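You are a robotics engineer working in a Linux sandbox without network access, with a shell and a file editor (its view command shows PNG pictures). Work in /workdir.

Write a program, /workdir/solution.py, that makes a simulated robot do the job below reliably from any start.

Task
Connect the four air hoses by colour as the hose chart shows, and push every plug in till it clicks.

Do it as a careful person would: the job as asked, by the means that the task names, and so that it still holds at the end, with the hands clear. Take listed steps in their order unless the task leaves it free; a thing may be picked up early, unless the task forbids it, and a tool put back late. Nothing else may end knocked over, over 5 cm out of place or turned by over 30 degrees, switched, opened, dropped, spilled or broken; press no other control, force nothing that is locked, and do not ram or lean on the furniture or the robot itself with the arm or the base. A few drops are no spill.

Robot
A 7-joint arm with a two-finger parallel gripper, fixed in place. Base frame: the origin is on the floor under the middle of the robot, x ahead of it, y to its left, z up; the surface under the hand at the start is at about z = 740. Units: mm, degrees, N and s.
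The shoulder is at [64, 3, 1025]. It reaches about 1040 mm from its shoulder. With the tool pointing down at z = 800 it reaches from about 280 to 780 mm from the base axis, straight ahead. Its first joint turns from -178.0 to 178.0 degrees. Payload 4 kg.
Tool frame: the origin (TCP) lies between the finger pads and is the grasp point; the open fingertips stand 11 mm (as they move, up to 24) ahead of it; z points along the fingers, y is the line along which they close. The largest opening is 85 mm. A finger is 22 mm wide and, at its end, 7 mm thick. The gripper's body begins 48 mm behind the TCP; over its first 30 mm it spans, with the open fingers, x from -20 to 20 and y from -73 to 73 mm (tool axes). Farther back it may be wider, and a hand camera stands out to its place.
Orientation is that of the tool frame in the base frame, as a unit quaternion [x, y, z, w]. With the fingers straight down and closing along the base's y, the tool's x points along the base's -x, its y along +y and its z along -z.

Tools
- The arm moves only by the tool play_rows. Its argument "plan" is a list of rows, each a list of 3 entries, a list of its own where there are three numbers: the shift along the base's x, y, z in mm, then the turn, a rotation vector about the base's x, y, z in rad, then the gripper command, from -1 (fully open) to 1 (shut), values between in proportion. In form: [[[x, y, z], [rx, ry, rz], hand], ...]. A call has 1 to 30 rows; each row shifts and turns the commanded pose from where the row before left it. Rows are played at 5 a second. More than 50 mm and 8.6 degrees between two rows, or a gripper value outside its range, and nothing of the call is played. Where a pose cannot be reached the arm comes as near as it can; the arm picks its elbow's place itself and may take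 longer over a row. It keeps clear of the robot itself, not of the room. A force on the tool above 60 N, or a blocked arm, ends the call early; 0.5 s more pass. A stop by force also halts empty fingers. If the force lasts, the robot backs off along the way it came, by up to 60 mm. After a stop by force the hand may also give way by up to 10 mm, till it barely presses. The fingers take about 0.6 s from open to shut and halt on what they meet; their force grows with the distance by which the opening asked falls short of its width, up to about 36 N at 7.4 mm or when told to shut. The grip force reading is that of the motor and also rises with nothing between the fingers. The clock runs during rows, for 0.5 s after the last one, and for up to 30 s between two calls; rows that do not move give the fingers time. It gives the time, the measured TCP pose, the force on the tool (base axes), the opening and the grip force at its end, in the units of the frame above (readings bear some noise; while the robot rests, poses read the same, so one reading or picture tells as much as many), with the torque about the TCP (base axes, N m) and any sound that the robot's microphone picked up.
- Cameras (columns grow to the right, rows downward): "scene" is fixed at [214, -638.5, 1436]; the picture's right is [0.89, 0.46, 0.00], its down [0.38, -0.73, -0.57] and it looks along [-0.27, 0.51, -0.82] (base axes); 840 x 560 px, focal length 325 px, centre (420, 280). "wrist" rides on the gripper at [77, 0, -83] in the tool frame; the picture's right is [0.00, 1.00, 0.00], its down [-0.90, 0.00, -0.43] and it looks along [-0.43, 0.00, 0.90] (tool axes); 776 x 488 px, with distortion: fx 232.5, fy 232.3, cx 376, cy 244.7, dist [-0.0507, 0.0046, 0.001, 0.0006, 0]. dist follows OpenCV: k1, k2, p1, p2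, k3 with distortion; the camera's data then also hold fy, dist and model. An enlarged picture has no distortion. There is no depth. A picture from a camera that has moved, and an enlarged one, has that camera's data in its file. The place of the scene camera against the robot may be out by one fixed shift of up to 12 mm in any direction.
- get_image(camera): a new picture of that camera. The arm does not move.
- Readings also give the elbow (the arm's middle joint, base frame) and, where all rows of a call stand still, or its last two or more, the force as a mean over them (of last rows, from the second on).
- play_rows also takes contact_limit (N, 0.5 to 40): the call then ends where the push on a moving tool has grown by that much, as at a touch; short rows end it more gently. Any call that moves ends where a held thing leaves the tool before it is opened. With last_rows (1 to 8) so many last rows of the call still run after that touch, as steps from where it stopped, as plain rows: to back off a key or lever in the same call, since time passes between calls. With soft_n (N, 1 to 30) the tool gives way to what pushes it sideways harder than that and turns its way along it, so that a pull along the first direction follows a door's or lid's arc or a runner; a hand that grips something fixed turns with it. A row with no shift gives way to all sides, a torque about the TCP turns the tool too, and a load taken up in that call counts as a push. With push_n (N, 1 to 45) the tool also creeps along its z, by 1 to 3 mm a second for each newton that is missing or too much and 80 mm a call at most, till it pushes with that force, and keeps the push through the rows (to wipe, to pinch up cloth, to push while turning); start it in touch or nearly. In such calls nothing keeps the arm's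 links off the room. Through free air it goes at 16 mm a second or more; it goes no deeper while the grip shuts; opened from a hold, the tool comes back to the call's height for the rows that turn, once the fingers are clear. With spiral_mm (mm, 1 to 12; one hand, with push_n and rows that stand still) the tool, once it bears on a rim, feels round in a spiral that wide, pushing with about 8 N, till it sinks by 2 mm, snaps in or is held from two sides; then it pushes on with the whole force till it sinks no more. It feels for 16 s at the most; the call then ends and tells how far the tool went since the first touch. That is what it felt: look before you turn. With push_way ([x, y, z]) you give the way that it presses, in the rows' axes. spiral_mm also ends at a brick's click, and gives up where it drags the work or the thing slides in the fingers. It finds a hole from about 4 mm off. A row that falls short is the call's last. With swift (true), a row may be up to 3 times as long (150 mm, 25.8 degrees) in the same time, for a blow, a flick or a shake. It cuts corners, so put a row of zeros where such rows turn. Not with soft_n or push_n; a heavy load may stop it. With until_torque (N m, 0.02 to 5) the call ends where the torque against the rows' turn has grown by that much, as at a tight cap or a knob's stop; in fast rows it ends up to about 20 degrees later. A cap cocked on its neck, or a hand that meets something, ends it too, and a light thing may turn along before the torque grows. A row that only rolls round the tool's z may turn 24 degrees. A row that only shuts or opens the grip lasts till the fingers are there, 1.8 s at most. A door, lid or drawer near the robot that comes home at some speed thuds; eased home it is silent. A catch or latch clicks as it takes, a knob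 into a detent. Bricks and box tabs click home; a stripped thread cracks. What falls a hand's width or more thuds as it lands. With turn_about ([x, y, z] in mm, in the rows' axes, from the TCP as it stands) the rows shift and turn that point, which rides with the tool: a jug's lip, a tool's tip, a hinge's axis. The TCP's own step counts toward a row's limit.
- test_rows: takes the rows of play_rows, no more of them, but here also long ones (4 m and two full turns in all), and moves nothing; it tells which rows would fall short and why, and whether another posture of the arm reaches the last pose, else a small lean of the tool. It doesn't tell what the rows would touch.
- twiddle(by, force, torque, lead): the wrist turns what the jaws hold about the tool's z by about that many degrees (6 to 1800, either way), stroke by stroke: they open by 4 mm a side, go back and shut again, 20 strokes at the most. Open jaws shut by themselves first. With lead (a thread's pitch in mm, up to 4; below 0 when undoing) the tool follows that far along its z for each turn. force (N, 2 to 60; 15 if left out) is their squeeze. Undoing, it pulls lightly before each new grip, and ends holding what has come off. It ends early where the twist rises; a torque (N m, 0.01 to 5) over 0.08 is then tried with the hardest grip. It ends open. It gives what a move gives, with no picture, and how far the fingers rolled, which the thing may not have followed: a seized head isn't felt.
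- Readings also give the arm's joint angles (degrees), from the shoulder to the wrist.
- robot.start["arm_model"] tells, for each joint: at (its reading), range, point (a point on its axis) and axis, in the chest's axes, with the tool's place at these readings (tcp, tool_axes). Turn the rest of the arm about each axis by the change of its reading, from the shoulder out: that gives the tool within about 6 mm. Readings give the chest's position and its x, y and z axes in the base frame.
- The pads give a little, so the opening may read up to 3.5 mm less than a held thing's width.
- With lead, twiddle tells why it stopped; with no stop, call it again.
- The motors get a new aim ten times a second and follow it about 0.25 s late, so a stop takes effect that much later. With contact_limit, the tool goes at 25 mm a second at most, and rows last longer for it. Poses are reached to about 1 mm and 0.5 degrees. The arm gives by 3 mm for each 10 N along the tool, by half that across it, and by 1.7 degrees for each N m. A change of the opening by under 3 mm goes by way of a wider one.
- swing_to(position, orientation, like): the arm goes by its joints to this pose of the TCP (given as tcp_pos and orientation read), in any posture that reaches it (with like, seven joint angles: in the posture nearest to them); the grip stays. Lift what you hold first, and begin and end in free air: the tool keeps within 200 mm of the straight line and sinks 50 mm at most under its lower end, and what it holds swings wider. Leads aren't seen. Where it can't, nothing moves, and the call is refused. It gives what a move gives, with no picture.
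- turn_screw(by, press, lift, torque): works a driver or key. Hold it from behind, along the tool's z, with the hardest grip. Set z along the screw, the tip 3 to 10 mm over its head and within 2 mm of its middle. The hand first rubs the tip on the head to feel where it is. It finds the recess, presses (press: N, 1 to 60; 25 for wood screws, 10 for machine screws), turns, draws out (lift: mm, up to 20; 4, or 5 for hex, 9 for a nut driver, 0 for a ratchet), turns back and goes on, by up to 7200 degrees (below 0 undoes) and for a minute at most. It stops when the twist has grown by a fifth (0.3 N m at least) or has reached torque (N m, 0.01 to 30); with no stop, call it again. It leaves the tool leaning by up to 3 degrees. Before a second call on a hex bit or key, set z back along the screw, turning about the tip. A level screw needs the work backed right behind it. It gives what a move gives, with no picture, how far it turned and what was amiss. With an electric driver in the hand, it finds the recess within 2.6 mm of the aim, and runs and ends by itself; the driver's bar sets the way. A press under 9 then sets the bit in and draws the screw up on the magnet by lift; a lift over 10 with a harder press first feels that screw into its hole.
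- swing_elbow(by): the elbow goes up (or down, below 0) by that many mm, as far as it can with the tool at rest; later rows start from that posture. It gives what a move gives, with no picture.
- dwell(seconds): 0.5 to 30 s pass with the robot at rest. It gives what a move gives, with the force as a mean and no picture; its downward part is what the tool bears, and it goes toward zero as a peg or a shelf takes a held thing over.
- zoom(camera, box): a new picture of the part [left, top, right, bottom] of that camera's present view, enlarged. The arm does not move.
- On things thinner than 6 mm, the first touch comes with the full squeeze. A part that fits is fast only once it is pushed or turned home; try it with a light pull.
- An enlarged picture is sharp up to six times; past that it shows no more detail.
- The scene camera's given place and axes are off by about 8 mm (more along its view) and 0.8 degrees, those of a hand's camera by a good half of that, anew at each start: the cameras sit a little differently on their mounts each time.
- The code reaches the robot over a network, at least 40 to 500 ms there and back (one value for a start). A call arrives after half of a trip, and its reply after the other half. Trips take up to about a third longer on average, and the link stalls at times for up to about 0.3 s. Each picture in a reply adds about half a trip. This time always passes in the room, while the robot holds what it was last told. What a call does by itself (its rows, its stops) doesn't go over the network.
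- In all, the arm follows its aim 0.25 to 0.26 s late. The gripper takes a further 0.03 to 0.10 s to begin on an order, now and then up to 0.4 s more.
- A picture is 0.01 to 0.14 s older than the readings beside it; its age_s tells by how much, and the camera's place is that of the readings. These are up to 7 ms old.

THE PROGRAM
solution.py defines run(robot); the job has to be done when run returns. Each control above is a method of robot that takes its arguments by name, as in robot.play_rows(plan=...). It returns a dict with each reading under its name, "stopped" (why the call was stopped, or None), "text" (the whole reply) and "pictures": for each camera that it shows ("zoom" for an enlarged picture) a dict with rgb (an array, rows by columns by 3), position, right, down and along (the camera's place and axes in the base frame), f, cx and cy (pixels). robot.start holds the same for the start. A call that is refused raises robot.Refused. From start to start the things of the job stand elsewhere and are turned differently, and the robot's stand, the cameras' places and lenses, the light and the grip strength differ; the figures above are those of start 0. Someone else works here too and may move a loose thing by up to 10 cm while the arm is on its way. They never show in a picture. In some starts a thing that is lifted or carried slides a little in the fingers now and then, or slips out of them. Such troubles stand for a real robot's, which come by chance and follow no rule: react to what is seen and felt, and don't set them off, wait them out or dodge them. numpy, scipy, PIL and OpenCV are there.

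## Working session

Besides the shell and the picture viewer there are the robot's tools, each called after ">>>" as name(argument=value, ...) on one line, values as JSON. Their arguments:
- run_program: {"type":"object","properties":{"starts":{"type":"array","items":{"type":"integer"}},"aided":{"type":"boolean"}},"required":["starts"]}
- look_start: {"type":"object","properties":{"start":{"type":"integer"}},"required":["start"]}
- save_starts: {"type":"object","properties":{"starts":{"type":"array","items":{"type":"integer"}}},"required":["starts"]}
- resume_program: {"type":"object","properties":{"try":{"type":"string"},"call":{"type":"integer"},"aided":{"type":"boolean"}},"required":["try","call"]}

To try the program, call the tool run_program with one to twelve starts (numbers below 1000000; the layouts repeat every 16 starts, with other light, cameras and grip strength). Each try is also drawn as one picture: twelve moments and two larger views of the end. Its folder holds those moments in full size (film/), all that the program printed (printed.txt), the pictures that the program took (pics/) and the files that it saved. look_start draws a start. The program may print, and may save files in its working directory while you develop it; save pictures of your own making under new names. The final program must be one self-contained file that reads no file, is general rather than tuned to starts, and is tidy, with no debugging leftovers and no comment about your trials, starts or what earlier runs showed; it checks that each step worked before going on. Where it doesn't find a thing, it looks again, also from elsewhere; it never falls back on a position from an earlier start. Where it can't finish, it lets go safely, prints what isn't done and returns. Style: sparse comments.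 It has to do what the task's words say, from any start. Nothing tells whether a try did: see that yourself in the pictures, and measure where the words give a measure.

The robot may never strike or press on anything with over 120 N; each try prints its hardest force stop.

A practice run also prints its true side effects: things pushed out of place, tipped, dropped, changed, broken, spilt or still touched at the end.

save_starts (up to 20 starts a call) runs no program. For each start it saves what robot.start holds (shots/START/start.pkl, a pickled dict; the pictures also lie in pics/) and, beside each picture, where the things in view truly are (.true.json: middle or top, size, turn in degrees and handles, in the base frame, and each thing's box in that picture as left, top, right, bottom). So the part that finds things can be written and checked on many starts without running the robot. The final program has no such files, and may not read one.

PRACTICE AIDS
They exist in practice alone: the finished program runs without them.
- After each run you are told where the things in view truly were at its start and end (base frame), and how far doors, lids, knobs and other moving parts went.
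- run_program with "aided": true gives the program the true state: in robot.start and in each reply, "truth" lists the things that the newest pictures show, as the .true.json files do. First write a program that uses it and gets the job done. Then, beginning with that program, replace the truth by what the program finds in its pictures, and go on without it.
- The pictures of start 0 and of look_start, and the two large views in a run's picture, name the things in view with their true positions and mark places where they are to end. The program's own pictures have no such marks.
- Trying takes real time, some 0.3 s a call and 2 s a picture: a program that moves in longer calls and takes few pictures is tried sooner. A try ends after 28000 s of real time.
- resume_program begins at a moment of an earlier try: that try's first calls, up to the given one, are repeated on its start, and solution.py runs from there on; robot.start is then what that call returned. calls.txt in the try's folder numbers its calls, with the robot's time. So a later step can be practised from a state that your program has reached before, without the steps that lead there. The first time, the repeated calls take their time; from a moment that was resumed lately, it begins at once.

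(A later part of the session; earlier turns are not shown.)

```bash
cd /workdir && cat src/f_work.py; cat dev/debug.py
```

```text
class Worker:
    """Does the job, plug by plug."""

    def __init__(self, robot):
        self.mover = Mover(robot)
        self.world = self.mover.world
        self.planner = Planner(self.mover)
        self.links, self.last_seen, self.proud, self.pops = {}, {}, [], 0

    def free_ports(self, colour):
        """The rear port comes first: only at the front ones can the hand keep clear of the finished arch."""
        names = [name for name in self.links[colour] if name not in self.world.seated]
        return sorted(names, key=lambda name: -self.world.ports[name] @ self.world.back)

    def look_over(self, place, k, facing=None):
        """Go to the k-th of three places from which to see `place` and the ports."""
        world = self.world
        aim = flat(0.65 * place + 0.35 * world.middle) + UP * (world.table + 30)
        out = world.outward(place)
        way = -UP + (-0.2 * out, 0.15 * out + 0.3 * world.back, 0.15 * out - 0.25 * world.back)[k]
        way += 0.25 * unit(flat(aim - world.shoulder)) * (facing is not None)
        show = [place] * 4 + [place + 70 * heading(a) for a in (0., 90., 180., 270.)]
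        show += [world.ports[name] + 30 * UP for name in "14AD"]
        floor = world.top_near(aim, 500) + 50
        self.mover.look_at(aim, (350, 390, 430, 480), way, facing, floor, np.array(show) if facing is None else None)
        return self.mover.picture()

    def spots(self, view, colour, place, on_blocks=False):
        """Likely loose plugs in a view, the best first."""
        found = plug_spots(view, colour, self.world, colour == "black" and not on_blocks)
        tops = [self.world.ports[n] + UP * h for n in self.world.seated for h in (5, 20, 35)]
        found = [s for s in found if all(angle_between(s.centre - view.pos, t - view.pos) > 1.6 for t in tops)]
        return sorted(found, key=lambda s: dist(s.centre, place) / 1200 - s.score)

    def inspect(self, colour, place, thorough):
        """Trace the hoses round a place from three sides; returns the loose plugs of one colour."""
        world, wanted = self.world, len(self.free_ports(colour))
        for _ in range(2):
            views = [self.look_over(place, 0)]
            spots = self.spots(views[0], colour, place, thorough)
            spots = [s for s in spots if s.score > (0.33 if thorough else 0.48)][:wanted + (3 if thorough else 1)]
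            if not spots and wanted == 2:
                return []
            if thorough or not spots or dist(spots[0].centre, place) < 120:
                break
            place = spots[0].centre
        close = [(spot, []) for spot in spots if dist(spot.centre, place) < 330]
        for k in range(3):
            if k:
                views.append(self.look_over(place, k))
            for spot, zooms in close:
                ray = unit(views[0].pos - spot.centre)
                zooms.append(self.mover.zoom(np.array([spot.centre, spot.centre + 60 * ray]), 42))
        world.traces = {c: trace_hose(views, c, world) for c in COLOURS}
        plugs = [fit_plug(zooms, spot, colour, world) for spot, zooms in close]
        note("inspect", colour, *[tell(world, p) for p in plugs], {c: (len(p), int(p[:, 2].max(initial=0))) for c, p in world.traces.items()})  # dbg
        keep("inspect", dict(colour=colour, place=place, views=[(v.picture, v.hand) for v in views], close=[(tuple(s), [(v.picture, v.hand) for v in z]) for s, z in close], seated=dict(world.seated), joints=self.mover.joints))  # dbg
        for other in COLOURS:
            if other != colour and self.free_ports(other):
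                seen = [s for s in self.spots(views[0], other, place) if s.score > 0.7][:2]
                if seen:
                    self.last_seen[other] = seen[0].centre
                    ends = [s.centre + t * s.axis for s in seen for t in (-21, -16, 16, 21)]
                    world.traces[other] = np.vstack([world.traces[other], ends])
        world.mind_hoses()
        found, own = [], world.traces[colour]
        tailed = [dist(own, p.centre - 36 * p.axis).min(initial=99) < 8 for p in plugs]
        plugs = [p._replace(score=p.score + 0.06 * tail) for p, tail in zip(plugs, tailed)]
        for plug in sorted(plugs, key=lambda p: -p.score):
            loose = all(dist(plug.centre, world.ports[n] + SEATED * UP) > 12 for n in world.seated)
            if plug.score > LIKELY and loose and all(dist(plug.centre, p.centre) > 12 for p in found):
                found.append(plug)
        return found[:wanted]

    def trace_more(self, place):
        """Add to the traces what the hand hid, by looking with it turned round."""
        facing = bearing(self.mover.pose.R[:, 0]) + 180
        views = [self.look_over(place, k, facing) for k in (2, 1, 0)]
        self.world.traces = {c: np.vstack([points, trace_hose(views, c, self.world)])
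                             for c, points in self.world.traces.items()}
        self.world.mind_hoses()
        keep("more", dict(place=place, views=[(v.picture, v.hand) for v in views]))  # dbg

    def loose_part(self, colour):
        """The course of a hose that is plugged in at one end, from its other end on."""
        anchor = self.world.anchor(colour)
        return [] if anchor is None else hose_line(self.world.traces[colour], anchor)[::-1]

    def find(self, colour):
        """The loose plugs of a colour; none if only the hose that leads to one can be made out."""
        world = self.world
        places = [self.last_seen[colour]] if colour in self.last_seen else []
        places += [flat(world.middle) + UP * world.table + world.right * u + world.back * v
                   for u, v in ((-240, 0), (240, 0), (0, -60), (0, 90), (-380, 0), (380, 0))]
        for thorough, place in itertools.product((False, True), places):
            plugs = self.inspect(colour, place, thorough)
            if 0 < len(plugs) < len(self.free_ports(colour)):
                plugs = max(self.inspect(colour, plugs[0].centre, True), plugs, key=len)
            line = [] if plugs else self.loose_part(colour)
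            if len(line) > 45:
                self.last_seen[colour] = flat(line[0]) + UP * world.table
                plugs = self.inspect(colour, self.last_seen[colour], True)
                if not plugs and len(self.loose_part(colour)) > 45:
                    return []
            if plugs:
                self.last_seen[colour] = np.mean([p.centre for p in plugs], 0)
                return plugs
        raise Impasse(f"no loose {colour} plug was found")

    def look_closely(self, colour, plug, opening):
        """The plug as it shows from just above."""
        view = self.mover.zoom(plug.centre, 40)
        keep("near", dict(colour=colour, plug=tuple(plug), view=(view.picture, view.hand)))  # dbg
        if plug.lead:
            return plug
        patch = Patch(view, plug.centre, colour)
        seen = match_plug([patch], plug, (3, 3, 0, 6, 0))
        moved = seen.centre - plug.centre
        note("near", moved @ axes_of(plug), angle_between(seen.axis, plug.axis), seen.score)  # dbg
        if seen.score < LIKELY - 0.05 or np.linalg.norm(moved) > 10:
            there = seen.score > 0.35 and np.linalg.norm(moved) < 4
            hidden = min(map(self.world.room_at, np.linspace(view.pos, plug.centre, 30)[:-4])) < 4
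            if not (there or hidden or patch.tint_match(plug.centre[None], plug.axis[None])[0] > 0.3):
                raise Trouble(f"the {colour} plug is no longer where it was")
            return plug
        if hose_beside(view, seen, opening) and not self.planner.is_hemmed(plug):
            self.planner.hemmed.append(plug.centre)
            raise Trouble(f"a hose lies right beside the {colour} plug")
        # From low behind, the camera tells little about the place along the plug.
        if abs(unit(view.pos - plug.centre) @ plug.axis) > 0.75:
            return seen._replace(centre=seen.centre - plug.axis * (moved @ plug.axis))
        return seen

    def take(self, colour, move):
        """Grip the plug or its hose; returns how it sits in the hand."""
        mover, (down, postures) = self.mover, move.way.approach
        mover.grip(move.opening)
        self.world.mind_hoses()
        mover.travel(down[0], postures[0])
        if mover.follow(down[1:], postures[1:], 2) < len(down) - 1:
            raise Trouble("the hand met something on its way down")
        seen = self.look_closely(colour, move.plug, move.opening)
        pose = tool_for(move.hold, seen.centre, axes_of(seen))
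        mover.glide([shifted(pose, 14 * UP)], 4)
        mover.trim(shifted(pose, 14 * UP), 1.3)
        mover.glide([pose], 3, 3.)
        note("down", mover.pose.p - pose.p, mover.state["stopped"])  # dbg
        if not mover.state["stopped"] and mover.pose.p[2] > pose.p[2] + 0.8:
            mover.glide([pose], 3, 1.)
        if mover.pose.p[2] > pose.p[2] + 2.2:
            raise Trouble("the fingers met something beside the plug")
        middle = (seen.centre - mover.pose.p) @ mover.pose.R * [1, 0, 1]
        nose = seen.axis @ mover.pose.R * [1, 0, 1]
        mover.grip(0)
        note("width", mover.width, mover.force)  # dbg
        if not self.holds(move):
            raise Trouble(f"the fingers did not close on the {colour} end alone")
        return Pose(middle, frame(nose, move.hold.R[:, 0]))

    def holds(self, move):
        low, high = HOSE_WIDTHS if move.plug.lead else PLUG_WIDTHS
        return low < self.mover.width < (move.opening - 3 if abs(move.hold.R[1, 2]) > 0.1 else high)

    def clicked(self, since):
        events = [s for s in self.mover.sounds[since:] if "snap" in s or "click" in s or "pop" in s]
        return bool(events) and "pop" not in events[-1]

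    def push(self, force, **options):
        self.mover.call("play_rows", plan=[self.mover.row()] * 8, push_n=force, push_way=[0, 0, -1], **options)
        if force > 5: note("pushed", force, (self.mover.pose.p - self.aim.p) @ self.aim.R, self.mover.force, [self.mover.state.get("heard")], self.mover.state["stopped"], self.mover.width)  # dbg

    def press(self, force=20):
        """Push the held plug firmly down, then take the load off."""
        self.push(force)
        self.push(2)

    def insert(self, colour, move, hold):
        mover, yaw = self.mover, aim_of(move.end.R @ move.hold.R)[0]
        seat = self.planner.seat(hold, move.port, yaw)
        self.aim = Pose(seat.p, aimed(yaw, 0))  # dbg
        hover, since = shifted(seat, HOVER * UP), len(mover.sounds)

        def sunk():
            off = mover.pose.p - seat.p
            return self.holds(move) and abs(off[2]) < 9 and np.hypot(*off[:2]) < 9

        for spiral in (5, 9):
            mover.settle(hover)
            view = mover.zoom(np.array([self.world.ports[move.port], self.world.ports[move.port] + 50 * UP]), 22)  # dbg
            keep("hover", dict(colour=colour, hold=tuple(hold), pose=tuple(mover.pose), name=move.port, width=mover.width, view=(view.picture, view.hand)))  # dbg
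            note("hover", mover.pose.p - hover.p)  # dbg
            mover.glide([shifted(seat, 4 * UP)], 4, 2.)
            note("touch", (mover.pose.p - seat.p) @ aimed(yaw, 0), mover.force)  # dbg
            self.push(14, spiral_mm=spiral)
            smoothly = self.clicked(since)
            if sunk() or smoothly:
                self.press()
            # So deep down, the plug has slid back and the fingers bear on the port.
            if sunk() and not self.clicked(since) and mover.pose.p[2] < seat.p[2] - 3:
                note("REGRIP")  # dbg
                mover.grip(24)
                mover.glide([shifted(mover.pose, 8 * UP)])
                mover.grip(0)
                self.press()
            if self.clicked(since):
                if not smoothly:
                    self.press(25)
                self.world.plug_in(move.port, colour)
                note("SEATED", move.port)  # dbg
                return
            keep("stuck", mover.zoom(mover.pose.p + 20 * mover.pose.R[:, 2], 35).rgb)  # dbg
            mover.glide([shifted(mover.pose, UP * (hover.p[2] - mover.pose.p[2]))], 15, 5.)
            if not self.holds(move):
                break
        raise Trouble(f"the {colour} plug did not click into port {move.port}")

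    def lay(self, pose):
        """Lower what is held from just above the table till it lies."""
        self.mover.glide([shifted(pose, -10.5 * UP)], 2.5, 2.)

    def climb_out(self, firsts):
        """Rise till no hose can still hang on the hand; false if something holds it."""
        mover, world, best = self.mover, self.world, None
        height = max(world.top_near(mover.pose.p, 250) + 50, world.middle[2] + (ARCH + 30) * bool(world.seated))
        for k, (first, upright) in enumerate(itertools.product(firsts, (0, 1))):
            poses = self.planner.way_up(mover.pose, height, upright, first)
            room = world.gap(placed(hand_model(26), stacked(poses))).min()
            run = mover.track(poses, mover.joints, 6)
            cost = k + (run[1] if run else 100) + 50 * (room < 1)
            if best is None or cost < best[0]:
                best = cost, poses, run and run[0]
        return mover.follow(best[1], best[2], 3) == len(best[1])

    def unhook(self, twirl):
        """Give way to a hose that pulls on the hand, then turn and move out from under it."""
        mover = self.mover
        pull = mover.force
        note("UNHOOK", pull, mover.state["wrist_torque"], mover.state["stopped"], mover.pose.p)  # dbg
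        keep("hook", [mover.picture().rgb, mover.call("get_image", camera="scene")["pictures"]["scene"]["rgb"]])  # dbg
        if np.linalg.norm(pull) > 1.8:
            slack = shifted(mover.pose, 45 * unit(pull))
            lever = np.cross(pull, mover.state["wrist_torque"])
            clear = Pose(slack.p - 50 * unit(flat(lever)), turn(UP, twirl) @ slack.R)
            poses = between(mover.pose, slack) + between(slack, clear)
            free = self.world.gap(placed(hand_model(26), stacked(poses))).min(1) > 5
            mover.follow(poses[:int(np.cumprod(free).sum())], None, 2)

    def withdraw(self, from_port):
        """Let go and get the hand out into free air."""
        mover = self.mover
        # A laid plug may turn crosswise; a wide opening keeps it from wedging.
        roomy = self.world.gap(placed(hand_model(48), mover.pose), table=False).min() > 3
        mover.grip(48 if roomy and not from_port else max(26, min(mover.width + 6, 42) * (mover.opening == 0)))
        firsts = [-d * mover.pose.R[:, 2] for d in (40, 25)] if from_port else [30 * UP]
        for twirl in (0, 90, -170, -80, 170, 0):
            if self.climb_out(firsts):
                break
            self.unhook(twirl)
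            firsts = [10 * UP]
        else:
            mover.glide([mover.arm.reachable(shifted(mover.pose, 200 * UP))], 20)
        if mover.opening > 28:
            mover.grip(28)

    def perform(self, colour, move):
        """Take a hose's end to its port or resting place; if that fails, lay it back."""
< truncated lines 269-273 >
...  back = [shifted(mover.pose, 10 * UP)]
            passed = mover.follow(way.poses, way.postures, 6)
            back = way.poses[1:passed][::-1] + back
            if not self.holds(move):
                self.last_seen[colour] = flat(mover.pose.p) + UP * self.world.table
                raise Trouble(f"the {colour} end slipped in the fingers")
            if passed < len(way.poses):
                raise Trouble(f"the {colour} end was held up on its way")
            if move.port:
                self.insert(colour, move, hold)
                self.planner.laid, at_port = [], True
            else:
                self.lay(move.end)
                self.last_seen[colour] = move.end.p
                self.planner.laid.append(Plug(move.end.p, move.end.R @ move.hold.R[:, 2]))
        except Trouble:
            self.planner.failed.append((move.plug.centre, move.hold.R[:, 2]))
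            if move.port and len(back) > 1 and self.holds(move):
                self.planner.jammed.append((move.port, aim_of(move.end.R @ move.hold.R)[0]))
            if back and mover.width > HOSE_WIDTHS[0] and mover.pursue(back, 6):
                self.lay(back[-1])
                self.last_seen[colour] = move.plug.centre
            raise
        finally:
            self.withdraw(at_port)

    def holds_on_hose(self, colour, plug):
        """Places where a hose can be gripped near a loose plug, or near its loose end if that is hidden."""
        def course():
            if plug is None:
                return self.loose_part(colour)[6:]
            return hose_line(self.world.traces[colour], plug.centre + FERRULE_END * plug.axis)

        if len(course()) < (64 if plug is None else 40):
            self.trace_more(self.last_seen[colour])
        anchor = self.world.anchor(colour)
        holds = [hold for hold in hose_holds(course(), self.world.traces[colour], self.world)
                 if anchor is None or dist(hold.centre, anchor) > 70]
        if plug is not None and plug.centre[2] < self.world.table + 12:
            axis = unit(flat(plug.axis))
            centre = flat(plug.centre) - 38 * axis
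            holds.append(Plug(centre + UP * (self.world.floor_under(centre, 16) + 6.8), axis, lead=38.))
        return holds

    def choose_shift(self, colour, plug, others, seats):
        """The best way to move a loose end into the open, by its plug or else by its hose; None if there is none."""
        planner, port = self.planner, self.world.ports[self.free_ports(colour)[-1]]
        places = plug and planner.resting_places(colour, plug, others, port, seats)
        move = plug and planner.shift(colour, [plug], places)
        if move is None or move.cost > 8:
            holds = self.holds_on_hose(colour, plug)
            if holds and not plug:
                places = planner.resting_places(colour, holds[0], others, port, seats)
            other = planner.shift(colour, holds, places)
            note("shift", move and move.cost, "drag", other and other.cost)  # dbg
            if other and (move is None or other.cost + 1 < move.cost):
                return other
        return move

    def first_shift(self, colour, plugs, wanted, seats):
        """A shift for the first of the wanted plugs that allows one."""
        for plug in wanted:
            move = self.choose_shift(colour, plug, [p for p in plugs if p is not plug], seats)
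            if move:
                return move

    def clearing_move(self, colour, plugs, seats, least_room):
        """While both ends are loose: a shift that gives one plug open space and the other some room, if needed."""
        if len(self.free_ports(colour)) < 2 or len(self.planner.laid) > 2:
            return None
        ranked = self.world.hemmed_in(plugs)
        if self.world.room_at(ranked[-1].centre) >= IN_THE_OPEN:
            ranked = [plug for plug in ranked if self.world.room_at(plug.centre) < least_room]
        return self.first_shift(colour, plugs, ranked, seats)

    def advance(self, colour):
        """Put an end of the hose into its port, or lay it where that gets easier."""
        snapshot(self)  # dbg
        plugs, names = self.find(colour), self.free_ports(colour)
        seats = self.planner.seats(colour, names[0])
        move = self.clearing_move(colour, plugs, seats, 0)
        if move is None:
            move, least = self.planner.direct(colour, plugs, names, seats)
            least += 3 * len(self.planner.laid)
            if move is None or move.cost > least + 7:
                other = self.first_shift(colour, plugs, self.world.hemmed_in(plugs) or [None], seats)
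                note("direct", move and move.cost, "least", least, "shift", other and other.cost)  # dbg
                if other and (move is None or other.cost + least + 2 < move.cost):
                    move = other
        if move is None:
            raise Impasse(f"the {colour} plug cannot be reached")
        self.perform(colour, move)

    def clear(self, colour):
        """Draw a hose's plugs away from the blocks before other hoses arch over them."""
        self.planner.laid = []
        for _ in range(4):
            snapshot(self)  # dbg
            try:
                plugs = self.find(colour)
                move = self.clearing_move(colour, plugs, {}, 45)
                if move is None:
                    return
                self.perform(colour, move)
                left = [p for p in plugs if dist(p.centre, move.plug.centre) > 1]
                if len(plugs) == 2 and all(self.world.room_at(p.centre) >= 45 for p in left):
                    return
            except Trouble as trouble:
                note("TROUBLE", trouble)  # dbg
                print("Setback:", trouble)

    def connect(self, colour, left):
        """Work on a hose till only `left` of its ends are loose."""
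        self.planner.laid, impasses = [], 0
        for _ in range(12 - 5 * left):
            if len(self.free_ports(colour)) <= left or impasses > 2 - left or self.mover.state["time_s"] > PATIENCE_S:
                return
            try:
                self.advance(colour)
            except Trouble as trouble:
                note("TROUBLE", trouble)  # dbg
                print("Setback:", trouble)
                impasses += isinstance(trouble, Impasse)
            if sum("pop" in sound for sound in self.mover.sounds) > self.pops:
                self.check_ports()

    def port_patches(self):
        """For each plug in a port, how it shows from both sides and from the front."""
        world, mover = self.world, self.mover
        patches, ports = {name: [] for name in world.seated}, np.array(list(world.ports.values()))
        for aside, onward in ((1.3, 0.75), (0.2, 1.1), (-1.3, 0.75)):
            try:
                mover.look_at(world.middle, (380, 430, 480), aside * world.right + onward * world.back - UP,
                              None, world.table + 260, ports)
            except Trouble:
                continue
            for name, colour in world.seated.items():
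                centre = world.ports[name] + SEATED * UP
                view = mover.zoom(centre, 40)
                self.dbg.append((name, colour, view.picture, view.hand))  # dbg
                if view.sees(centre + np.outer([-20, 0, 20], UP)[None]).all():
                    patches[name].append(Patch(view, centre, colour))
        return patches

    def check_ports(self):
        """Count a port that shows no plug as free again; returns how far the others' plugs stand out."""
        world, rises = self.world, {}
        pops = sum("pop" in sound for sound in self.mover.sounds)
        self.dbg = []  # dbg
        for name, patches in self.port_patches().items():
            top = world.ports[name]
            match = max((p.tint_match((top + SEATED * UP)[None], -UP[None])[0] for p in patches), default=1)
            patches = [p for p in patches if p.align_on_port(top) > 0.35]
            if match < (0.42 if pops > self.pops else 0.15):
                self.last_seen[world.seated.pop(name)] = flat(world.middle) + UP * world.table
            else:
                rises[name] = plug_rise(patches, top) if patches else np.inf
            note("CHECK", name, match, len(patches), rises.get(name))  # dbg
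        keep("check", self.dbg)  # dbg
        self.pops = pops
        return levelled(rises)

    def press_home(self, name):
        """Take hold of a plug in its port again and push it down."""
        mover, world, top = self.mover, self.world, self.world.ports[name]
        views = [self.look_over(top, k) for k in range(3)]
        world.traces = {c: trace_hose(views, c, world) for c in COLOURS}
        self.trace_more(top)
        way = self.planner.way_to_seated(name)
        self.aim = Pose(way.poses[-1].p, aimed(0., 0))  # dbg
        note("PLAN press", name, "cost", way.cost, "aim", np.round(aim_of(way.poses[-1].R)))  # dbg
        print(f"Pressing the plug in port {name} again.")
        mover.grip(26)
        world.mind_hoses()
        mover.travel(way.poses[0], way.postures[0])
        try:
            if mover.follow(way.poses[1:], way.postures[1:], 3) < len(way.poses) - 1:
                raise Trouble("the hand met something on its way down")
            mover.settle(way.poses[-1])
            mover.grip(0)
            if mover.width < PLUG_WIDTHS[0]:
                raise Trouble(f"the fingers missed the plug in port {name}")
            self.press()
        except Trouble:
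            self.planner.jammed.append((name, aim_of(way.poses[-1].R)[0]))
            raise
        finally:
            self.withdraw(True)

    def secure(self):
        """A tug at a hose can draw a plug out a little without a sound; push such plugs home again."""
        pressed = set()
        for _ in range(3):
            rises = self.check_ports()
            self.proud = [name for name, rise in rises.items()
                          if rise > PROUD and (name not in pressed or 2 * PROUD < rise < np.inf)]
            if FORCE and not pressed: self.proud = list(rises)  # dbg
            if not self.proud:
                return
            for name in list(self.proud):
                try:
                    self.press_home(name)
                    self.proud.remove(name)
                    pressed.add(name)
                except Trouble as trouble:
                    note("TROUBLE", trouble)  # dbg
                    print("Setback:", trouble)

    def work(self):
        self.mover.grip(28)
        self.links = survey(self.mover)
        keep("world", dict(ports=self.world.ports, back=self.world.back, chart=self.world.chart, mount=self.mover.mount, links=self.links))  # dbg
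        self.connect_all()

    def connect_all(self):
        """Short spans are finished first; the long ones then pass over them."""
        order = sorted(COLOURS, key=lambda c: dist(*(self.world.ports[name] for name in self.links[c])) // 20)
        for colour in order[2:]:
            if len(self.free_ports(colour)) == 2:
                self.clear(colour)
        for _ in range(3):
            for colour, left in zip(order + order[2:], (0, 0, 1, 1, 0, 0)):
                self.connect(colour, left)
            self.secure()
            if len(self.world.seated) == len(self.world.ports):
                return


def run(robot):
    worker = Worker(robot)
    try:
        worker.work()
    except Trouble as trouble:
        print("Stopped:", trouble)
    if not worker.links:
        print("Not done: no hose is connected.")
    for colour in worker.links:
        for name in worker.free_ports(colour):
            print(f"Not done: the {colour} hose is not plugged into port {name}.")
    for name in worker.proud:
        print(f"Not done: the plug in port {name} may not be fully home.")


import pickle, time, os
np.set_printoptions(precision=2, suppress=True, linewidth=220)
_log = None
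VERBOSE = False
_t0 = time.time()
_n = [0]
def note(*a):
    global _log
    if _log is None:
        import sys
        _log = sys.stdout if os.environ.get('OFFLINE') else open('log.txt', 'w')
    print('[%d]' % _n[0], *[round(float(x), 2) if isinstance(x, (float, np.floating)) else x for x in a], file=_log, flush=True)
def trace(control, args, r):
    _n[0] += 1
    with open('trace.txt', 'a') as f:
        a = {k: (len(v) if k == 'plan' else v) for k, v in args.items() if k not in ('position', 'orientation', 'like')}
        ex = {k[:20]: str(v)[:70] for k, v in r.items() if k not in ('stopped', 'text', 'time_s', 'tcp_pos', 'orientation', 'contact_force', 'wrist_torque', 'width', 'gripper_force', 'joint angles', 'elbow', "joints allow a turn about the tool's z of", 'chest position', 'chest axes', 'truth', 'pictures', 'taken')}
        print(_n[0], '%.0f' % (time.time() - _t0), control, a, r.get('time_s'), r.get('tcp_pos'), r.get('contact_force'), r.get('width'), np.round(r.get('joint angles', [])).astype(int), ex, file=f)
    if r.get('truth') and r.get('pictures'):
        pickle.dump(r['truth'], open('truth%03d.pkl' % _n[0], 'wb'))
    if 'pop' in str(r.get('heard', '')) or 'thud' in str(r.get('heard', '')): note('HEARD', r['heard'])
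def keep(name, obj):
    try: pickle.dump(obj, open('%s_%03d.pkl' % (name, _n[0]), 'wb'))
    except Exception as e: note('keep failed', e)
def snapshot(worker):
    m = worker.mover
    def plain(o): return {k: v for k, v in vars(o).items() if k not in ('mover', 'world', 'planner', 'robot', 'arm', 'hoses', 'start', 'lens', 'state', 'aim', 'dbg')}
    keep('snap', dict(worker=plain(worker), world=plain(worker.world), mover=plain(m), failed=worker.planner.failed, planner={**plain(worker.planner), 'laid': [tuple(p) for p in worker.planner.laid]}, state={k: v for k, v in m.state.items() if k != 'pictures'}))
    if not os.path.exists('start.pkl'): pickle.dump(m.start, open('start.pkl', 'wb'))
class _Shim:
    def __init__(self, robot, start): self._r, self.start = robot, start
    def __getattr__(self, k): return getattr(self._r, k)
def restore(robot, path):
    d = pickle.load(open(path, 'rb'))
    w = Worker(_Shim(robot, pickle.load(open(os.path.dirname(path) + '/start.pkl', 'rb'))))
    vars(w).update(d['worker']); vars(w.world).update(d['world']); vars(w.mover).update(d['mover']); w.mover.state = d['state']; w.planner.failed = d['failed']; vars(w.planner).update(d.get('planner', {}))
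    w.planner.laid = [Plug(*p) for p in w.planner.laid]
    w.world.mind_hoses()
    _n[0] = int(path[-7:-4])
    return w
def tell(world, p):
    d = p.centre - world.ports['1']
    return '(%.0f,%.0f,%.0f|%.0f,%.0f|%.2f)' % (d @ world.right, d @ world.back, p.centre[2] - world.table, wrap(bearing(p.axis) - bearing(world.right)), np.degrees(np.arcsin(p.axis[2])), p.score)
_run = run
def guarded(f):
    try: f()
    except Exception as e:
        import traceback
        note('CRASH', traceback.format_exc()); print('CRASH', repr(e))
def run(robot): guarded(lambda: _run(robot))
FORCE = False
```

>>> run_program(starts=[21,101,85,69,32,34,35,36,38,39,40,41])

```text
start 21: the program ran to its end; ended at 90 s after 57 calls; force stops 0; side effects: none; picture: runs/026_start21/film.png
truly, at the start (base frame, mm): blue air hose middle [537.0, 265.0, 743.0]; blue hose plug middle [545.0, 144.0, 747.0], turned 91.0 degrees; blue hose plug middle [588.0, 156.0, 747.0], turned 114.0 degrees; red air hose middle [457.0, 209.0, 743.0]; red hose plug middle [391.0, 109.0, 747.0], turned 94.0 degrees; red hose plug middle [432.0, 91.0, 747.0], turned 62.0 degrees; green air hose middle [508.0, -375.0, 743.0]; green hose plug middle [424.0, -302.0, 747.0], turned 70.0 degrees; green hose plug middle [453.0, -260.0, 747.0], turned 105.0 degrees; black air hose middle [482.0, -481.0, 743.0]; black hose plug middle [440.0, -367.0, 747.0], turned 54.0 degrees; black hose plug middle [498.0, -359.0, 747.0], turned -82.0 degrees
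truly, at the end (base frame, mm): blue air hose middle [537.0, 265.0, 743.0]; blue hose plug middle [545.0, 144.0, 747.0], turned 91.0 degrees; blue hose plug middle [588.0, 156.0, 747.0], turned 114.0 degrees; red air hose middle [457.0, 209.0, 743.0]; red hose plug middle [391.0, 109.0, 747.0], turned 94.0 degrees; red hose plug middle [432.0, 91.0, 747.0], turned 62.0 degrees; green air hose middle [508.0, -375.0, 743.0]; green hose plug middle [424.0, -302.0, 747.0], turned 70.0 degrees; green hose plug middle [453.0, -260.0, 747.0], turned 105.0 degrees; black air hose middle [482.0, -481.0, 743.0]; black hose plug middle [440.0, -367.0, 747.0], turned 54.0 degrees; black hose plug middle [498.0, -359.0, 747.0], turned -82.0 degrees
blind
CRASH Trouble('the valve block, the gripper and the cylinder were not found')

start 101: the program ran to its end; ended at 86 s after 42 calls; force stops 0; side effects: none; picture: runs/026_start101/film.png
truly, at the start (base frame, mm): blue air hose middle [537.0, 265.0, 743.0]; blue hose plug middle [545.0, 144.0, 747.0], turned 91.0 degrees; blue hose plug middle [588.0, 156.0, 747.0], turned 114.0 degrees; red air hose middle [457.0, 209.0, 743.0]; red hose plug middle [391.0, 109.0, 747.0], turned 94.0 degrees; red hose plug middle [432.0, 91.0, 747.0], turned 62.0 degrees; green air hose middle [508.0, -375.0, 743.0]; green hose plug middle [424.0, -302.0, 747.0], turned 70.0 degrees; green hose plug middle [452.0, -260.0, 747.0], turned 105.0 degrees; black air hose middle [482.0, -481.0, 743.0]; black hose plug middle [440.0, -367.0, 747.0], turned 54.0 degrees; black hose plug middle [498.0, -360.0, 747.0], turned -82.0 degrees
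truly, at the end (base frame, mm): blue air hose middle [537.0, 265.0, 743.0]; blue hose plug middle [545.0, 144.0, 747.0], turned 91.0 degrees; blue hose plug middle [588.0, 156.0, 747.0], turned 114.0 degrees; red air hose middle [457.0, 209.0, 743.0]; red hose plug middle [391.0, 109.0, 747.0], turned 94.0 degrees; red hose plug middle [432.0, 91.0, 747.0], turned 62.0 degrees; green air hose middle [508.0, -375.0, 743.0]; green hose plug middle [424.0, -302.0, 747.0], turned 70.0 degrees; green hose plug middle [452.0, -260.0, 747.0], turned 105.0 degrees; black air hose middle [482.0, -481.0, 743.0]; black hose plug middle [440.0, -367.0, 747.0], turned 54.0 degrees; black hose plug middle [498.0, -360.0, 747.0], turned -82.0 degrees; hose chart middle [733.0, -226.0, 873.0], turned -104.0 degrees
79.7 True ['(180,2,', '(-33,-160,', '(212,-157,']

start 85: the program ran to its end; ended at 65 s after 36 calls; force stops 0; side effects: none; picture: runs/026_start85/film.png
truly, at the start (base frame, mm): blue air hose middle [537.0, 265.0, 743.0]; blue hose plug middle [545.0, 144.0, 747.0], turned 91.0 degrees; blue hose plug middle [588.0, 156.0, 747.0], turned 114.0 degrees; red air hose middle [457.0, 209.0, 743.0]; red hose plug middle [391.0, 109.0, 747.0], turned 94.0 degrees; red hose plug middle [432.0, 91.0, 747.0], turned 62.0 degrees; green air hose middle [508.0, -375.0, 743.0]; green hose plug middle [424.0, -302.0, 747.0], turned 70.0 degrees; green hose plug middle [453.0, -260.0, 747.0], turned 105.0 degrees; black air hose middle [482.0, -481.0, 743.0]; black hose plug middle [440.0, -367.0, 747.0], turned 54.0 degrees; black hose plug middle [498.0, -359.0, 747.0], turned -82.0 degrees
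truly, at the end (base frame, mm): blue air hose middle [537.0, 265.0, 743.0]; blue hose plug middle [545.0, 144.0, 747.0], turned 91.0 degrees; blue hose plug middle [588.0, 156.0, 747.0], turned 114.0 degrees; red air hose middle [457.0, 209.0, 743.0]; red hose plug middle [391.0, 109.0, 747.0], turned 94.0 degrees; red hose plug middle [432.0, 91.0, 747.0], turned 62.0 degrees; green air hose middle [508.0, -375.0, 743.0]; green hose plug middle [424.0, -302.0, 747.0], turned 70.0 degrees; green hose plug middle [453.0, -260.0, 747.0], turned 105.0 degrees; black air hose middle [482.0, -481.0, 743.0]; black hose plug middle [440.0, -367.0, 747.0], turned 54.0 degrees; black hose plug middle [498.0, -359.0, 747.0], turned -82.0 degrees; hose chart middle [733.0, -226.0, 873.0], turned -104.0 degrees
59.0 True ['(180,-1,', '(-35,-160,', '(209,-161,']

start 69: the program ran to its end; ended at 64 s after 36 calls; force stops 0; side effects: none; picture: runs/026_start69/film.png
truly, at the start (base frame, mm): blue air hose middle [537.0, 265.0, 743.0]; blue hose plug middle [545.0, 144.0, 747.0], turned 91.0 degrees; blue hose plug middle [588.0, 156.0, 747.0], turned 114.0 degrees; red air hose middle [457.0, 209.0, 743.0]; red hose plug middle [391.0, 109.0, 747.0], turned 94.0 degrees; red hose plug middle [432.0, 91.0, 747.0], turned 62.0 degrees; green air hose middle [508.0, -375.0, 743.0]; green hose plug middle [424.0, -302.0, 747.0], turned 70.0 degrees; green hose plug middle [453.0, -260.0, 747.0], turned 105.0 degrees; black air hose middle [482.0, -481.0, 743.0]; black hose plug middle [440.0, -367.0, 747.0], turned 54.0 degrees; black hose plug middle [498.0, -359.0, 747.0], turned -82.0 degrees
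truly, at the end (base frame, mm): blue air hose middle [537.0, 265.0, 743.0]; blue hose plug middle [545.0, 144.0, 747.0], turned 91.0 degrees; blue hose plug middle [588.0, 156.0, 747.0], turned 114.0 degrees; red air hose middle [457.0, 209.0, 743.0]; red hose plug middle [391.0, 109.0, 747.0], turned 94.0 degrees; red hose plug middle [432.0, 91.0, 747.0], turned 62.0 degrees; green air hose middle [508.0, -375.0, 743.0]; green hose plug middle [424.0, -302.0, 747.0], turned 70.0 degrees; green hose plug middle [453.0, -260.0, 747.0], turned 105.0 degrees; black air hose middle [482.0, -481.0, 743.0]; black hose plug middle [440.0, -367.0, 747.0], turned 54.0 degrees; black hose plug middle [498.0, -359.0, 747.0], turned -82.0 degrees; hose chart middle [733.0, -226.0, 873.0], turned -104.0 degrees
58.6 True ['(180,1,', '(-34,-160,', '(211,-158,']

start 32: the program ran to its end; ended at 88 s after 49 calls; force stops 0; side effects: none; picture: runs/026_start32/film.png
truly, at the start (base frame, mm): blue air hose middle [580.0, -82.0, 743.0]; blue hose plug middle [516.0, -185.0, 747.0], turned 56.0 degrees; blue hose plug middle [558.0, -201.0, 747.0], turned 77.0 degrees; red air hose middle [586.0, -14.0, 744.0]; red hose plug middle [480.0, -72.0, 747.0], turned 113.0 degrees; red hose plug middle [509.0, -107.0, 747.0], turned -156.0 degrees; green air hose middle [99.0, -559.0, 743.0]; green hose plug middle [89.0, -439.0, 747.0], turned 92.0 degrees; green hose plug middle [133.0, -444.0, 747.0], turned 29.0 degrees; black air hose middle [150.0, -646.0, 752.0]; black hose plug middle [185.0, -531.0, 747.0], turned 160.0 degrees; black hose plug middle [217.0, -548.0, 747.0], turned 151.0 degrees; hose chart middle [581.0, -562.0, 873.0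], turned -121.0 degrees
truly, at the end (base frame, mm): blue air hose middle [580.0, -82.0, 743.0]; blue hose plug middle [516.0, -185.0, 747.0], turned 56.0 degrees; blue hose plug middle [558.0, -201.0, 747.0], turned 77.0 degrees; red air hose middle [586.0, -14.0, 744.0]; red hose plug middle [480.0, -72.0, 747.0], turned 113.0 degrees; red hose plug middle [509.0, -107.0, 747.0], turned -156.0 degrees; green air hose middle [99.0, -559.0, 743.0]; green hose plug middle [89.0, -439.0, 747.0], turned 92.0 degrees; green hose plug middle [133.0, -444.0, 747.0], turned 29.0 degrees; black air hose middle [150.0, -646.0, 752.0]; black hose plug middle [185.0, -531.0, 747.0], turned 160.0 degrees; black hose plug middle [217.0, -548.0, 747.0], turned 151.0 degrees; hose chart middle [581.0, -562.0, 873.0], turned -121.0 degrees
blind
81.7 True ['(180,0,5', '(-34,-160,5', '(210,-160,5']

start 34: the program ran to its end; ended at 57 s after 36 calls; force stops 0; side effects: none; picture: runs/026_start34/film.png
truly, at the start (base frame, mm): blue air hose middle [652.0, -292.0, 743.0]; blue hose plug middle [531.0, -297.0, 747.0], turned 14.0 degrees; blue hose plug middle [542.0, -341.0, 747.0], turned 13.0 degrees; red air hose middle [521.0, -185.0, 743.0]; red hose plug middle [416.0, -244.0, 747.0], turned 66.0 degrees; red hose plug middle [445.0, -279.0, 747.0], turned 34.0 degrees; green air hose middle [81.0, -565.0, 743.0]; green hose plug middle [110.0, -448.0, 747.0], turned 64.0 degrees; green hose plug middle [151.0, -466.0, 747.0], turned 31.0 degrees; black air hose middle [196.0, -708.0, 743.0]; black hose plug middle [247.0, -599.0, 747.0], turned 52.0 degrees; black hose plug middle [284.0, -626.0, 747.0], turned 20.0 degrees
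truly, at the end (base frame, mm): blue air hose middle [652.0, -292.0, 743.0]; blue hose plug middle [531.0, -297.0, 747.0], turned 14.0 degrees; blue hose plug middle [542.0, -341.0, 747.0], turned 13.0 degrees; red air hose middle [521.0, -185.0, 743.0]; red hose plug middle [416.0, -244.0, 747.0], turned 66.0 degrees; red hose plug middle [445.0, -279.0, 747.0], turned 34.0 degrees; green air hose middle [81.0, -565.0, 743.0]; green hose plug middle [110.0, -448.0, 747.0], turned 64.0 degrees; green hose plug middle [151.0, -466.0, 747.0], turned 31.0 degrees; black air hose middle [196.0, -708.0, 743.0]; black hose plug middle [247.0, -599.0, 747.0], turned 52.0 degrees; black hose plug middle [284.0, -626.0, 747.0], turned 20.0 degrees; hose chart middle [579.0, -637.0, 873.0], turned -145.0 degrees
52.1 True ['(180,-1,5', '(-36,-160,5', '(208,-161,5']

start 35: the program ran to its end; ended at 74 s after 37 calls; force stops 0; side effects: none; picture: runs/026_start35/film.png
truly, at the start (base frame, mm): blue air hose middle [711.0, -323.0, 743.0]; blue hose plug middle [596.0, -355.0, 747.0], turned 27.0 degrees; blue hose plug middle [615.0, -396.0, 747.0], turned 27.0 degrees; red air hose middle [598.0, -222.0, 743.0]; red hose plug middle [495.0, -284.0, 747.0], turned 67.0 degrees; red hose plug middle [525.0, -317.0, 747.0], turned 39.0 degrees; green air hose middle [22.0, -701.0, 743.0]; green hose plug middle [127.0, -642.0, 747.0], turned 17.0 degrees; green hose plug middle [141.0, -685.0, 747.0], turned -16.0 degrees; black air hose middle [70.0, -550.0, 743.0]; black hose plug middle [182.0, -505.0, 747.0], turned 9.0 degrees; black hose plug middle [191.0, -549.0, 747.0], turned -23.0 degrees
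truly, at the end (base frame, mm): blue air hose middle [711.0, -323.0, 743.0]; blue hose plug middle [596.0, -355.0, 747.0], turned 27.0 degrees; blue hose plug middle [615.0, -396.0, 747.0], turned 27.0 degrees; red air hose middle [598.0, -222.0, 743.0]; red hose plug middle [495.0, -284.0, 747.0], turned 67.0 degrees; red hose plug middle [525.0, -317.0, 747.0], turned 39.0 degrees; green air hose middle [22.0, -701.0, 743.0]; green hose plug middle [127.0, -642.0, 747.0], turned 17.0 degrees; green hose plug middle [141.0, -685.0, 747.0], turned -16.0 degrees; black air hose middle [70.0, -550.0, 743.0]; black hose plug middle [182.0, -505.0, 747.0], turned 9.0 degrees; black hose plug middle [191.0, -549.0, 747.0], turned -23.0 degrees; hose chart middle [661.0, -577.0, 873.0], turned -131.0 degrees
blind
67.3 True ['(180,1,5', '(-34,-160,5', '(211,-159,5']

start 36: the program ran to its end; ended at 78 s after 38 calls; force stops 0; side effects: none; picture: runs/026_start36/film.png
truly, at the start (base frame, mm): blue air hose middle [690.0, -382.0, 743.0]; blue hose plug middle [570.0, -388.0, 747.0], turned 14.0 degrees; blue hose plug middle [580.0, -432.0, 747.0], turned 14.0 degrees; red air hose middle [561.0, -297.0, 743.0]; red hose plug middle [441.0, -306.0, 747.0], turned 41.0 degrees; red hose plug middle [453.0, -349.0, 747.0], turned 13.0 degrees; green air hose middle [-41.0, -688.0, 743.0]; green hose plug middle [39.0, -598.0, 747.0], turned 36.0 degrees; green hose plug middle [66.0, -634.0, 747.0], turned 3.0 degrees; black air hose middle [175.0, -708.0, 743.0]; black hose plug middle [177.0, -588.0, 747.0], turned 76.0 degrees; black hose plug middle [221.0, -597.0, 747.0], turned 44.0 degrees
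truly, at the end (base frame, mm): blue air hose middle [690.0, -382.0, 743.0]; blue hose plug middle [570.0, -388.0, 747.0], turned 14.0 degrees; blue hose plug middle [580.0, -432.0, 747.0], turned 14.0 degrees; red air hose middle [561.0, -297.0, 743.0]; red hose plug middle [441.0, -306.0, 747.0], turned 41.0 degrees; red hose plug middle [453.0, -349.0, 747.0], turned 13.0 degrees; green air hose middle [-41.0, -688.0, 743.0]; green hose plug middle [39.0, -598.0, 747.0], turned 36.0 degrees; green hose plug middle [66.0, -634.0, 747.0], turned 3.0 degrees; black air hose middle [175.0, -708.0, 743.0]; black hose plug middle [177.0, -588.0, 747.0], turned 76.0 degrees; black hose plug middle [221.0, -597.0, 747.0], turned 44.0 degrees; hose chart middle [467.0, -748.0, 873.0], turned -148.0 degrees
70.9 True ['(180,1,5', '(-34,-160,5', '(210,-159,5']

start 38: the program ran to its end; ended at 62 s after 35 calls; force stops 0; side effects: none; picture: runs/026_start38/film.png
truly, at the start (base frame, mm): blue air hose middle [673.0, -286.0, 743.0]; blue hose plug middle [559.0, -326.0, 747.0], turned 31.0 degrees; blue hose plug middle [582.0, -365.0, 747.0], turned 30.0 degrees; red air hose middle [504.0, -93.0, 743.0]; red hose plug middle [428.0, -187.0, 747.0], turned 88.0 degrees; red hose plug middle [468.0, -208.0, 747.0], turned 60.0 degrees; green air hose middle [11.0, -604.0, 743.0]; green hose plug middle [116.0, -545.0, 747.0], turned 17.0 degrees; green hose plug middle [130.0, -588.0, 747.0], turned -16.0 degrees; black air hose middle [195.0, -732.0, 743.0]; black hose plug middle [237.0, -619.0, 747.0], turned 57.0 degrees; black hose plug middle [275.0, -642.0, 747.0], turned 24.0 degrees; hose chart middle [551.0, -671.0, 873.0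], turned -124.0 degrees
truly, at the end (base frame, mm): blue air hose middle [673.0, -286.0, 743.0]; blue hose plug middle [559.0, -326.0, 747.0], turned 31.0 degrees; blue hose plug middle [582.0, -365.0, 747.0], turned 30.0 degrees; red air hose middle [504.0, -93.0, 743.0]; red hose plug middle [428.0, -187.0, 747.0], turned 88.0 degrees; red hose plug middle [468.0, -208.0, 747.0], turned 60.0 degrees; green air hose middle [11.0, -604.0, 743.0]; green hose plug middle [116.0, -545.0, 747.0], turned 17.0 degrees; green hose plug middle [130.0, -588.0, 747.0], turned -16.0 degrees; black air hose middle [195.0, -732.0, 743.0]; black hose plug middle [237.0, -619.0, 747.0], turned 57.0 degrees; black hose plug middle [275.0, -642.0, 747.0], turned 24.0 degrees; hose chart middle [551.0, -671.0, 873.0], turned -124.0 degrees
55.8 True ['(180,-1,5', '(-36,-160,5', '(209,-161,5']

start 39: the program ran to its end; ended at 101 s after 60 calls; force stops 0; side effects: none; picture: runs/026_start39/film.png
truly, at the start (base frame, mm): blue air hose middle [718.0, -207.0, 743.0]; blue hose plug middle [600.0, -230.0, 747.0], turned 23.0 degrees; blue hose plug middle [616.0, -272.0, 747.0], turned 22.0 degrees; red air hose middle [508.0, -71.0, 743.0]; red hose plug middle [389.0, -86.0, 747.0], turned 44.0 degrees; red hose plug middle [403.0, -129.0, 747.0], turned 16.0 degrees; green air hose middle [17.0, -561.0, 743.0]; green hose plug middle [92.0, -467.0, 747.0], turned 39.0 degrees; green hose plug middle [121.0, -502.0, 747.0], turned 6.0 degrees; black air hose middle [209.0, -671.0, 743.0]; black hose plug middle [235.0, -554.0, 747.0], turned 65.0 degrees; black hose plug middle [276.0, -572.0, 747.0], turned 32.0 degrees
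truly, at the end (base frame, mm): blue air hose middle [718.0, -207.0, 743.0]; blue hose plug middle [600.0, -230.0, 747.0], turned 23.0 degrees; blue hose plug middle [616.0, -272.0, 747.0], turned 22.0 degrees; red air hose middle [508.0, -71.0, 743.0]; red hose plug middle [389.0, -86.0, 747.0], turned 44.0 degrees; red hose plug middle [403.0, -129.0, 747.0], turned 16.0 degrees; green air hose middle [17.0, -561.0, 743.0]; green hose plug middle [92.0, -467.0, 747.0], turned 39.0 degrees; green hose plug middle [121.0, -502.0, 747.0], turned 6.0 degrees; black air hose middle [209.0, -671.0, 743.0]; black hose plug middle [235.0, -554.0, 747.0], turned 65.0 degrees
blind
CRASH Trouble('the valve block, the gripper and the cylinder were not found')

start 40: the program ran to its end; ended at 58 s after 35 calls; force stops 0; side effects: none; picture: runs/026_start40/film.png
truly, at the start (base frame, mm): blue air hose middle [606.0, -189.0, 743.0]; blue hose plug middle [554.0, -297.0, 747.0], turned -151.0 degrees; blue hose plug middle [598.0, -309.0, 747.0], turned 88.0 degrees; red air hose middle [667.0, -109.0, 744.0]; red hose plug middle [545.0, -114.0, 747.0], turned 93.0 degrees; red hose plug middle [560.0, -160.0, 747.0], turned -168.0 degrees; green air hose middle [93.0, -560.0, 743.0]; green hose plug middle [186.0, -483.0, 747.0], turned 27.0 degrees; green hose plug middle [208.0, -523.0, 747.0], turned -6.0 degrees; black air hose middle [175.0, -658.0, 743.0]; black hose plug middle [275.0, -591.0, 747.0], turned 21.0 degrees; black hose plug middle [293.0, -632.0, 747.0], turned -12.0 degrees
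truly, at the end (base frame, mm): blue air hose middle [606.0, -189.0, 743.0]; blue hose plug middle [554.0, -297.0, 747.0], turned -151.0 degrees; blue hose plug middle [598.0, -309.0, 747.0], turned 88.0 degrees; red air hose middle [667.0, -109.0, 744.0]; red hose plug middle [545.0, -114.0, 747.0], turned 93.0 degrees; red hose plug middle [560.0, -160.0, 747.0], turned -168.0 degrees; green air hose middle [93.0, -560.0, 743.0]; green hose plug middle [186.0, -483.0, 747.0], turned 27.0 degrees; green hose plug middle [208.0, -523.0, 747.0], turned -6.0 degrees; black air hose middle [175.0, -658.0, 743.0]; black hose plug middle [275.0, -591.0, 747.0], turned 21.0 degrees; black hose plug middle [293.0, -632.0, 747.0], turned -12.0 degrees; hose chart middle [723.0, -497.0, 873.0], turned -130.0 degrees
52.9 True ['(180,-2,5', '(-37,-160,5', '(208,-163,5']

start 41: the program ran to its end; ended at 63 s after 35 calls; force stops 0; side effects: none; picture: runs/026_start41/film.png
truly, at the start (base frame, mm): blue air hose middle [679.0, -107.0, 743.0]; blue hose plug middle [597.0, -195.0, 747.0], turned 59.0 degrees; blue hose plug middle [635.0, -219.0, 747.0], turned 58.0 degrees; red air hose middle [573.0, -147.0, 743.0]; red hose plug middle [522.0, -252.0, 747.0], turned 80.0 degrees; red hose plug middle [563.0, -270.0, 747.0], turned 96.0 degrees; green air hose middle [31.0, -493.0, 743.0]; green hose plug middle [141.0, -443.0, 747.0], turned -24.0 degrees; green hose plug middle [151.0, -487.0, 747.0], turned -30.0 degrees; black air hose middle [159.0, -669.0, 743.0]; black hose plug middle [246.0, -586.0, 747.0], turned 31.0 degrees; black hose plug middle [270.0, -624.0, 747.0], turned -2.0 degrees
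truly, at the end (base frame, mm): blue air hose middle [679.0, -107.0, 743.0]; blue hose plug middle [597.0, -195.0, 747.0], turned 59.0 degrees; blue hose plug middle [635.0, -219.0, 747.0], turned 58.0 degrees; red air hose middle [573.0, -147.0, 743.0]; red hose plug middle [522.0, -252.0, 747.0], turned 80.0 degrees; red hose plug middle [563.0, -270.0, 747.0], turned 96.0 degrees; green air hose middle [31.0, -493.0, 743.0]; green hose plug middle [141.0, -443.0, 747.0], turned -24.0 degrees; green hose plug middle [151.0, -487.0, 747.0], turned -30.0 degrees; black air hose middle [159.0, -669.0, 743.0]; black hose plug middle [246.0, -586.0, 747.0], turned 31.0 degrees; black hose plug middle [270.0, -624.0, 747.0], turned -2.0 degrees; hose chart middle [597.0, -662.0, 873.0], turned -129.0 degrees
57.5 True ['(180,0,5', '(-35,-160,5', '(210,-160,5']
```

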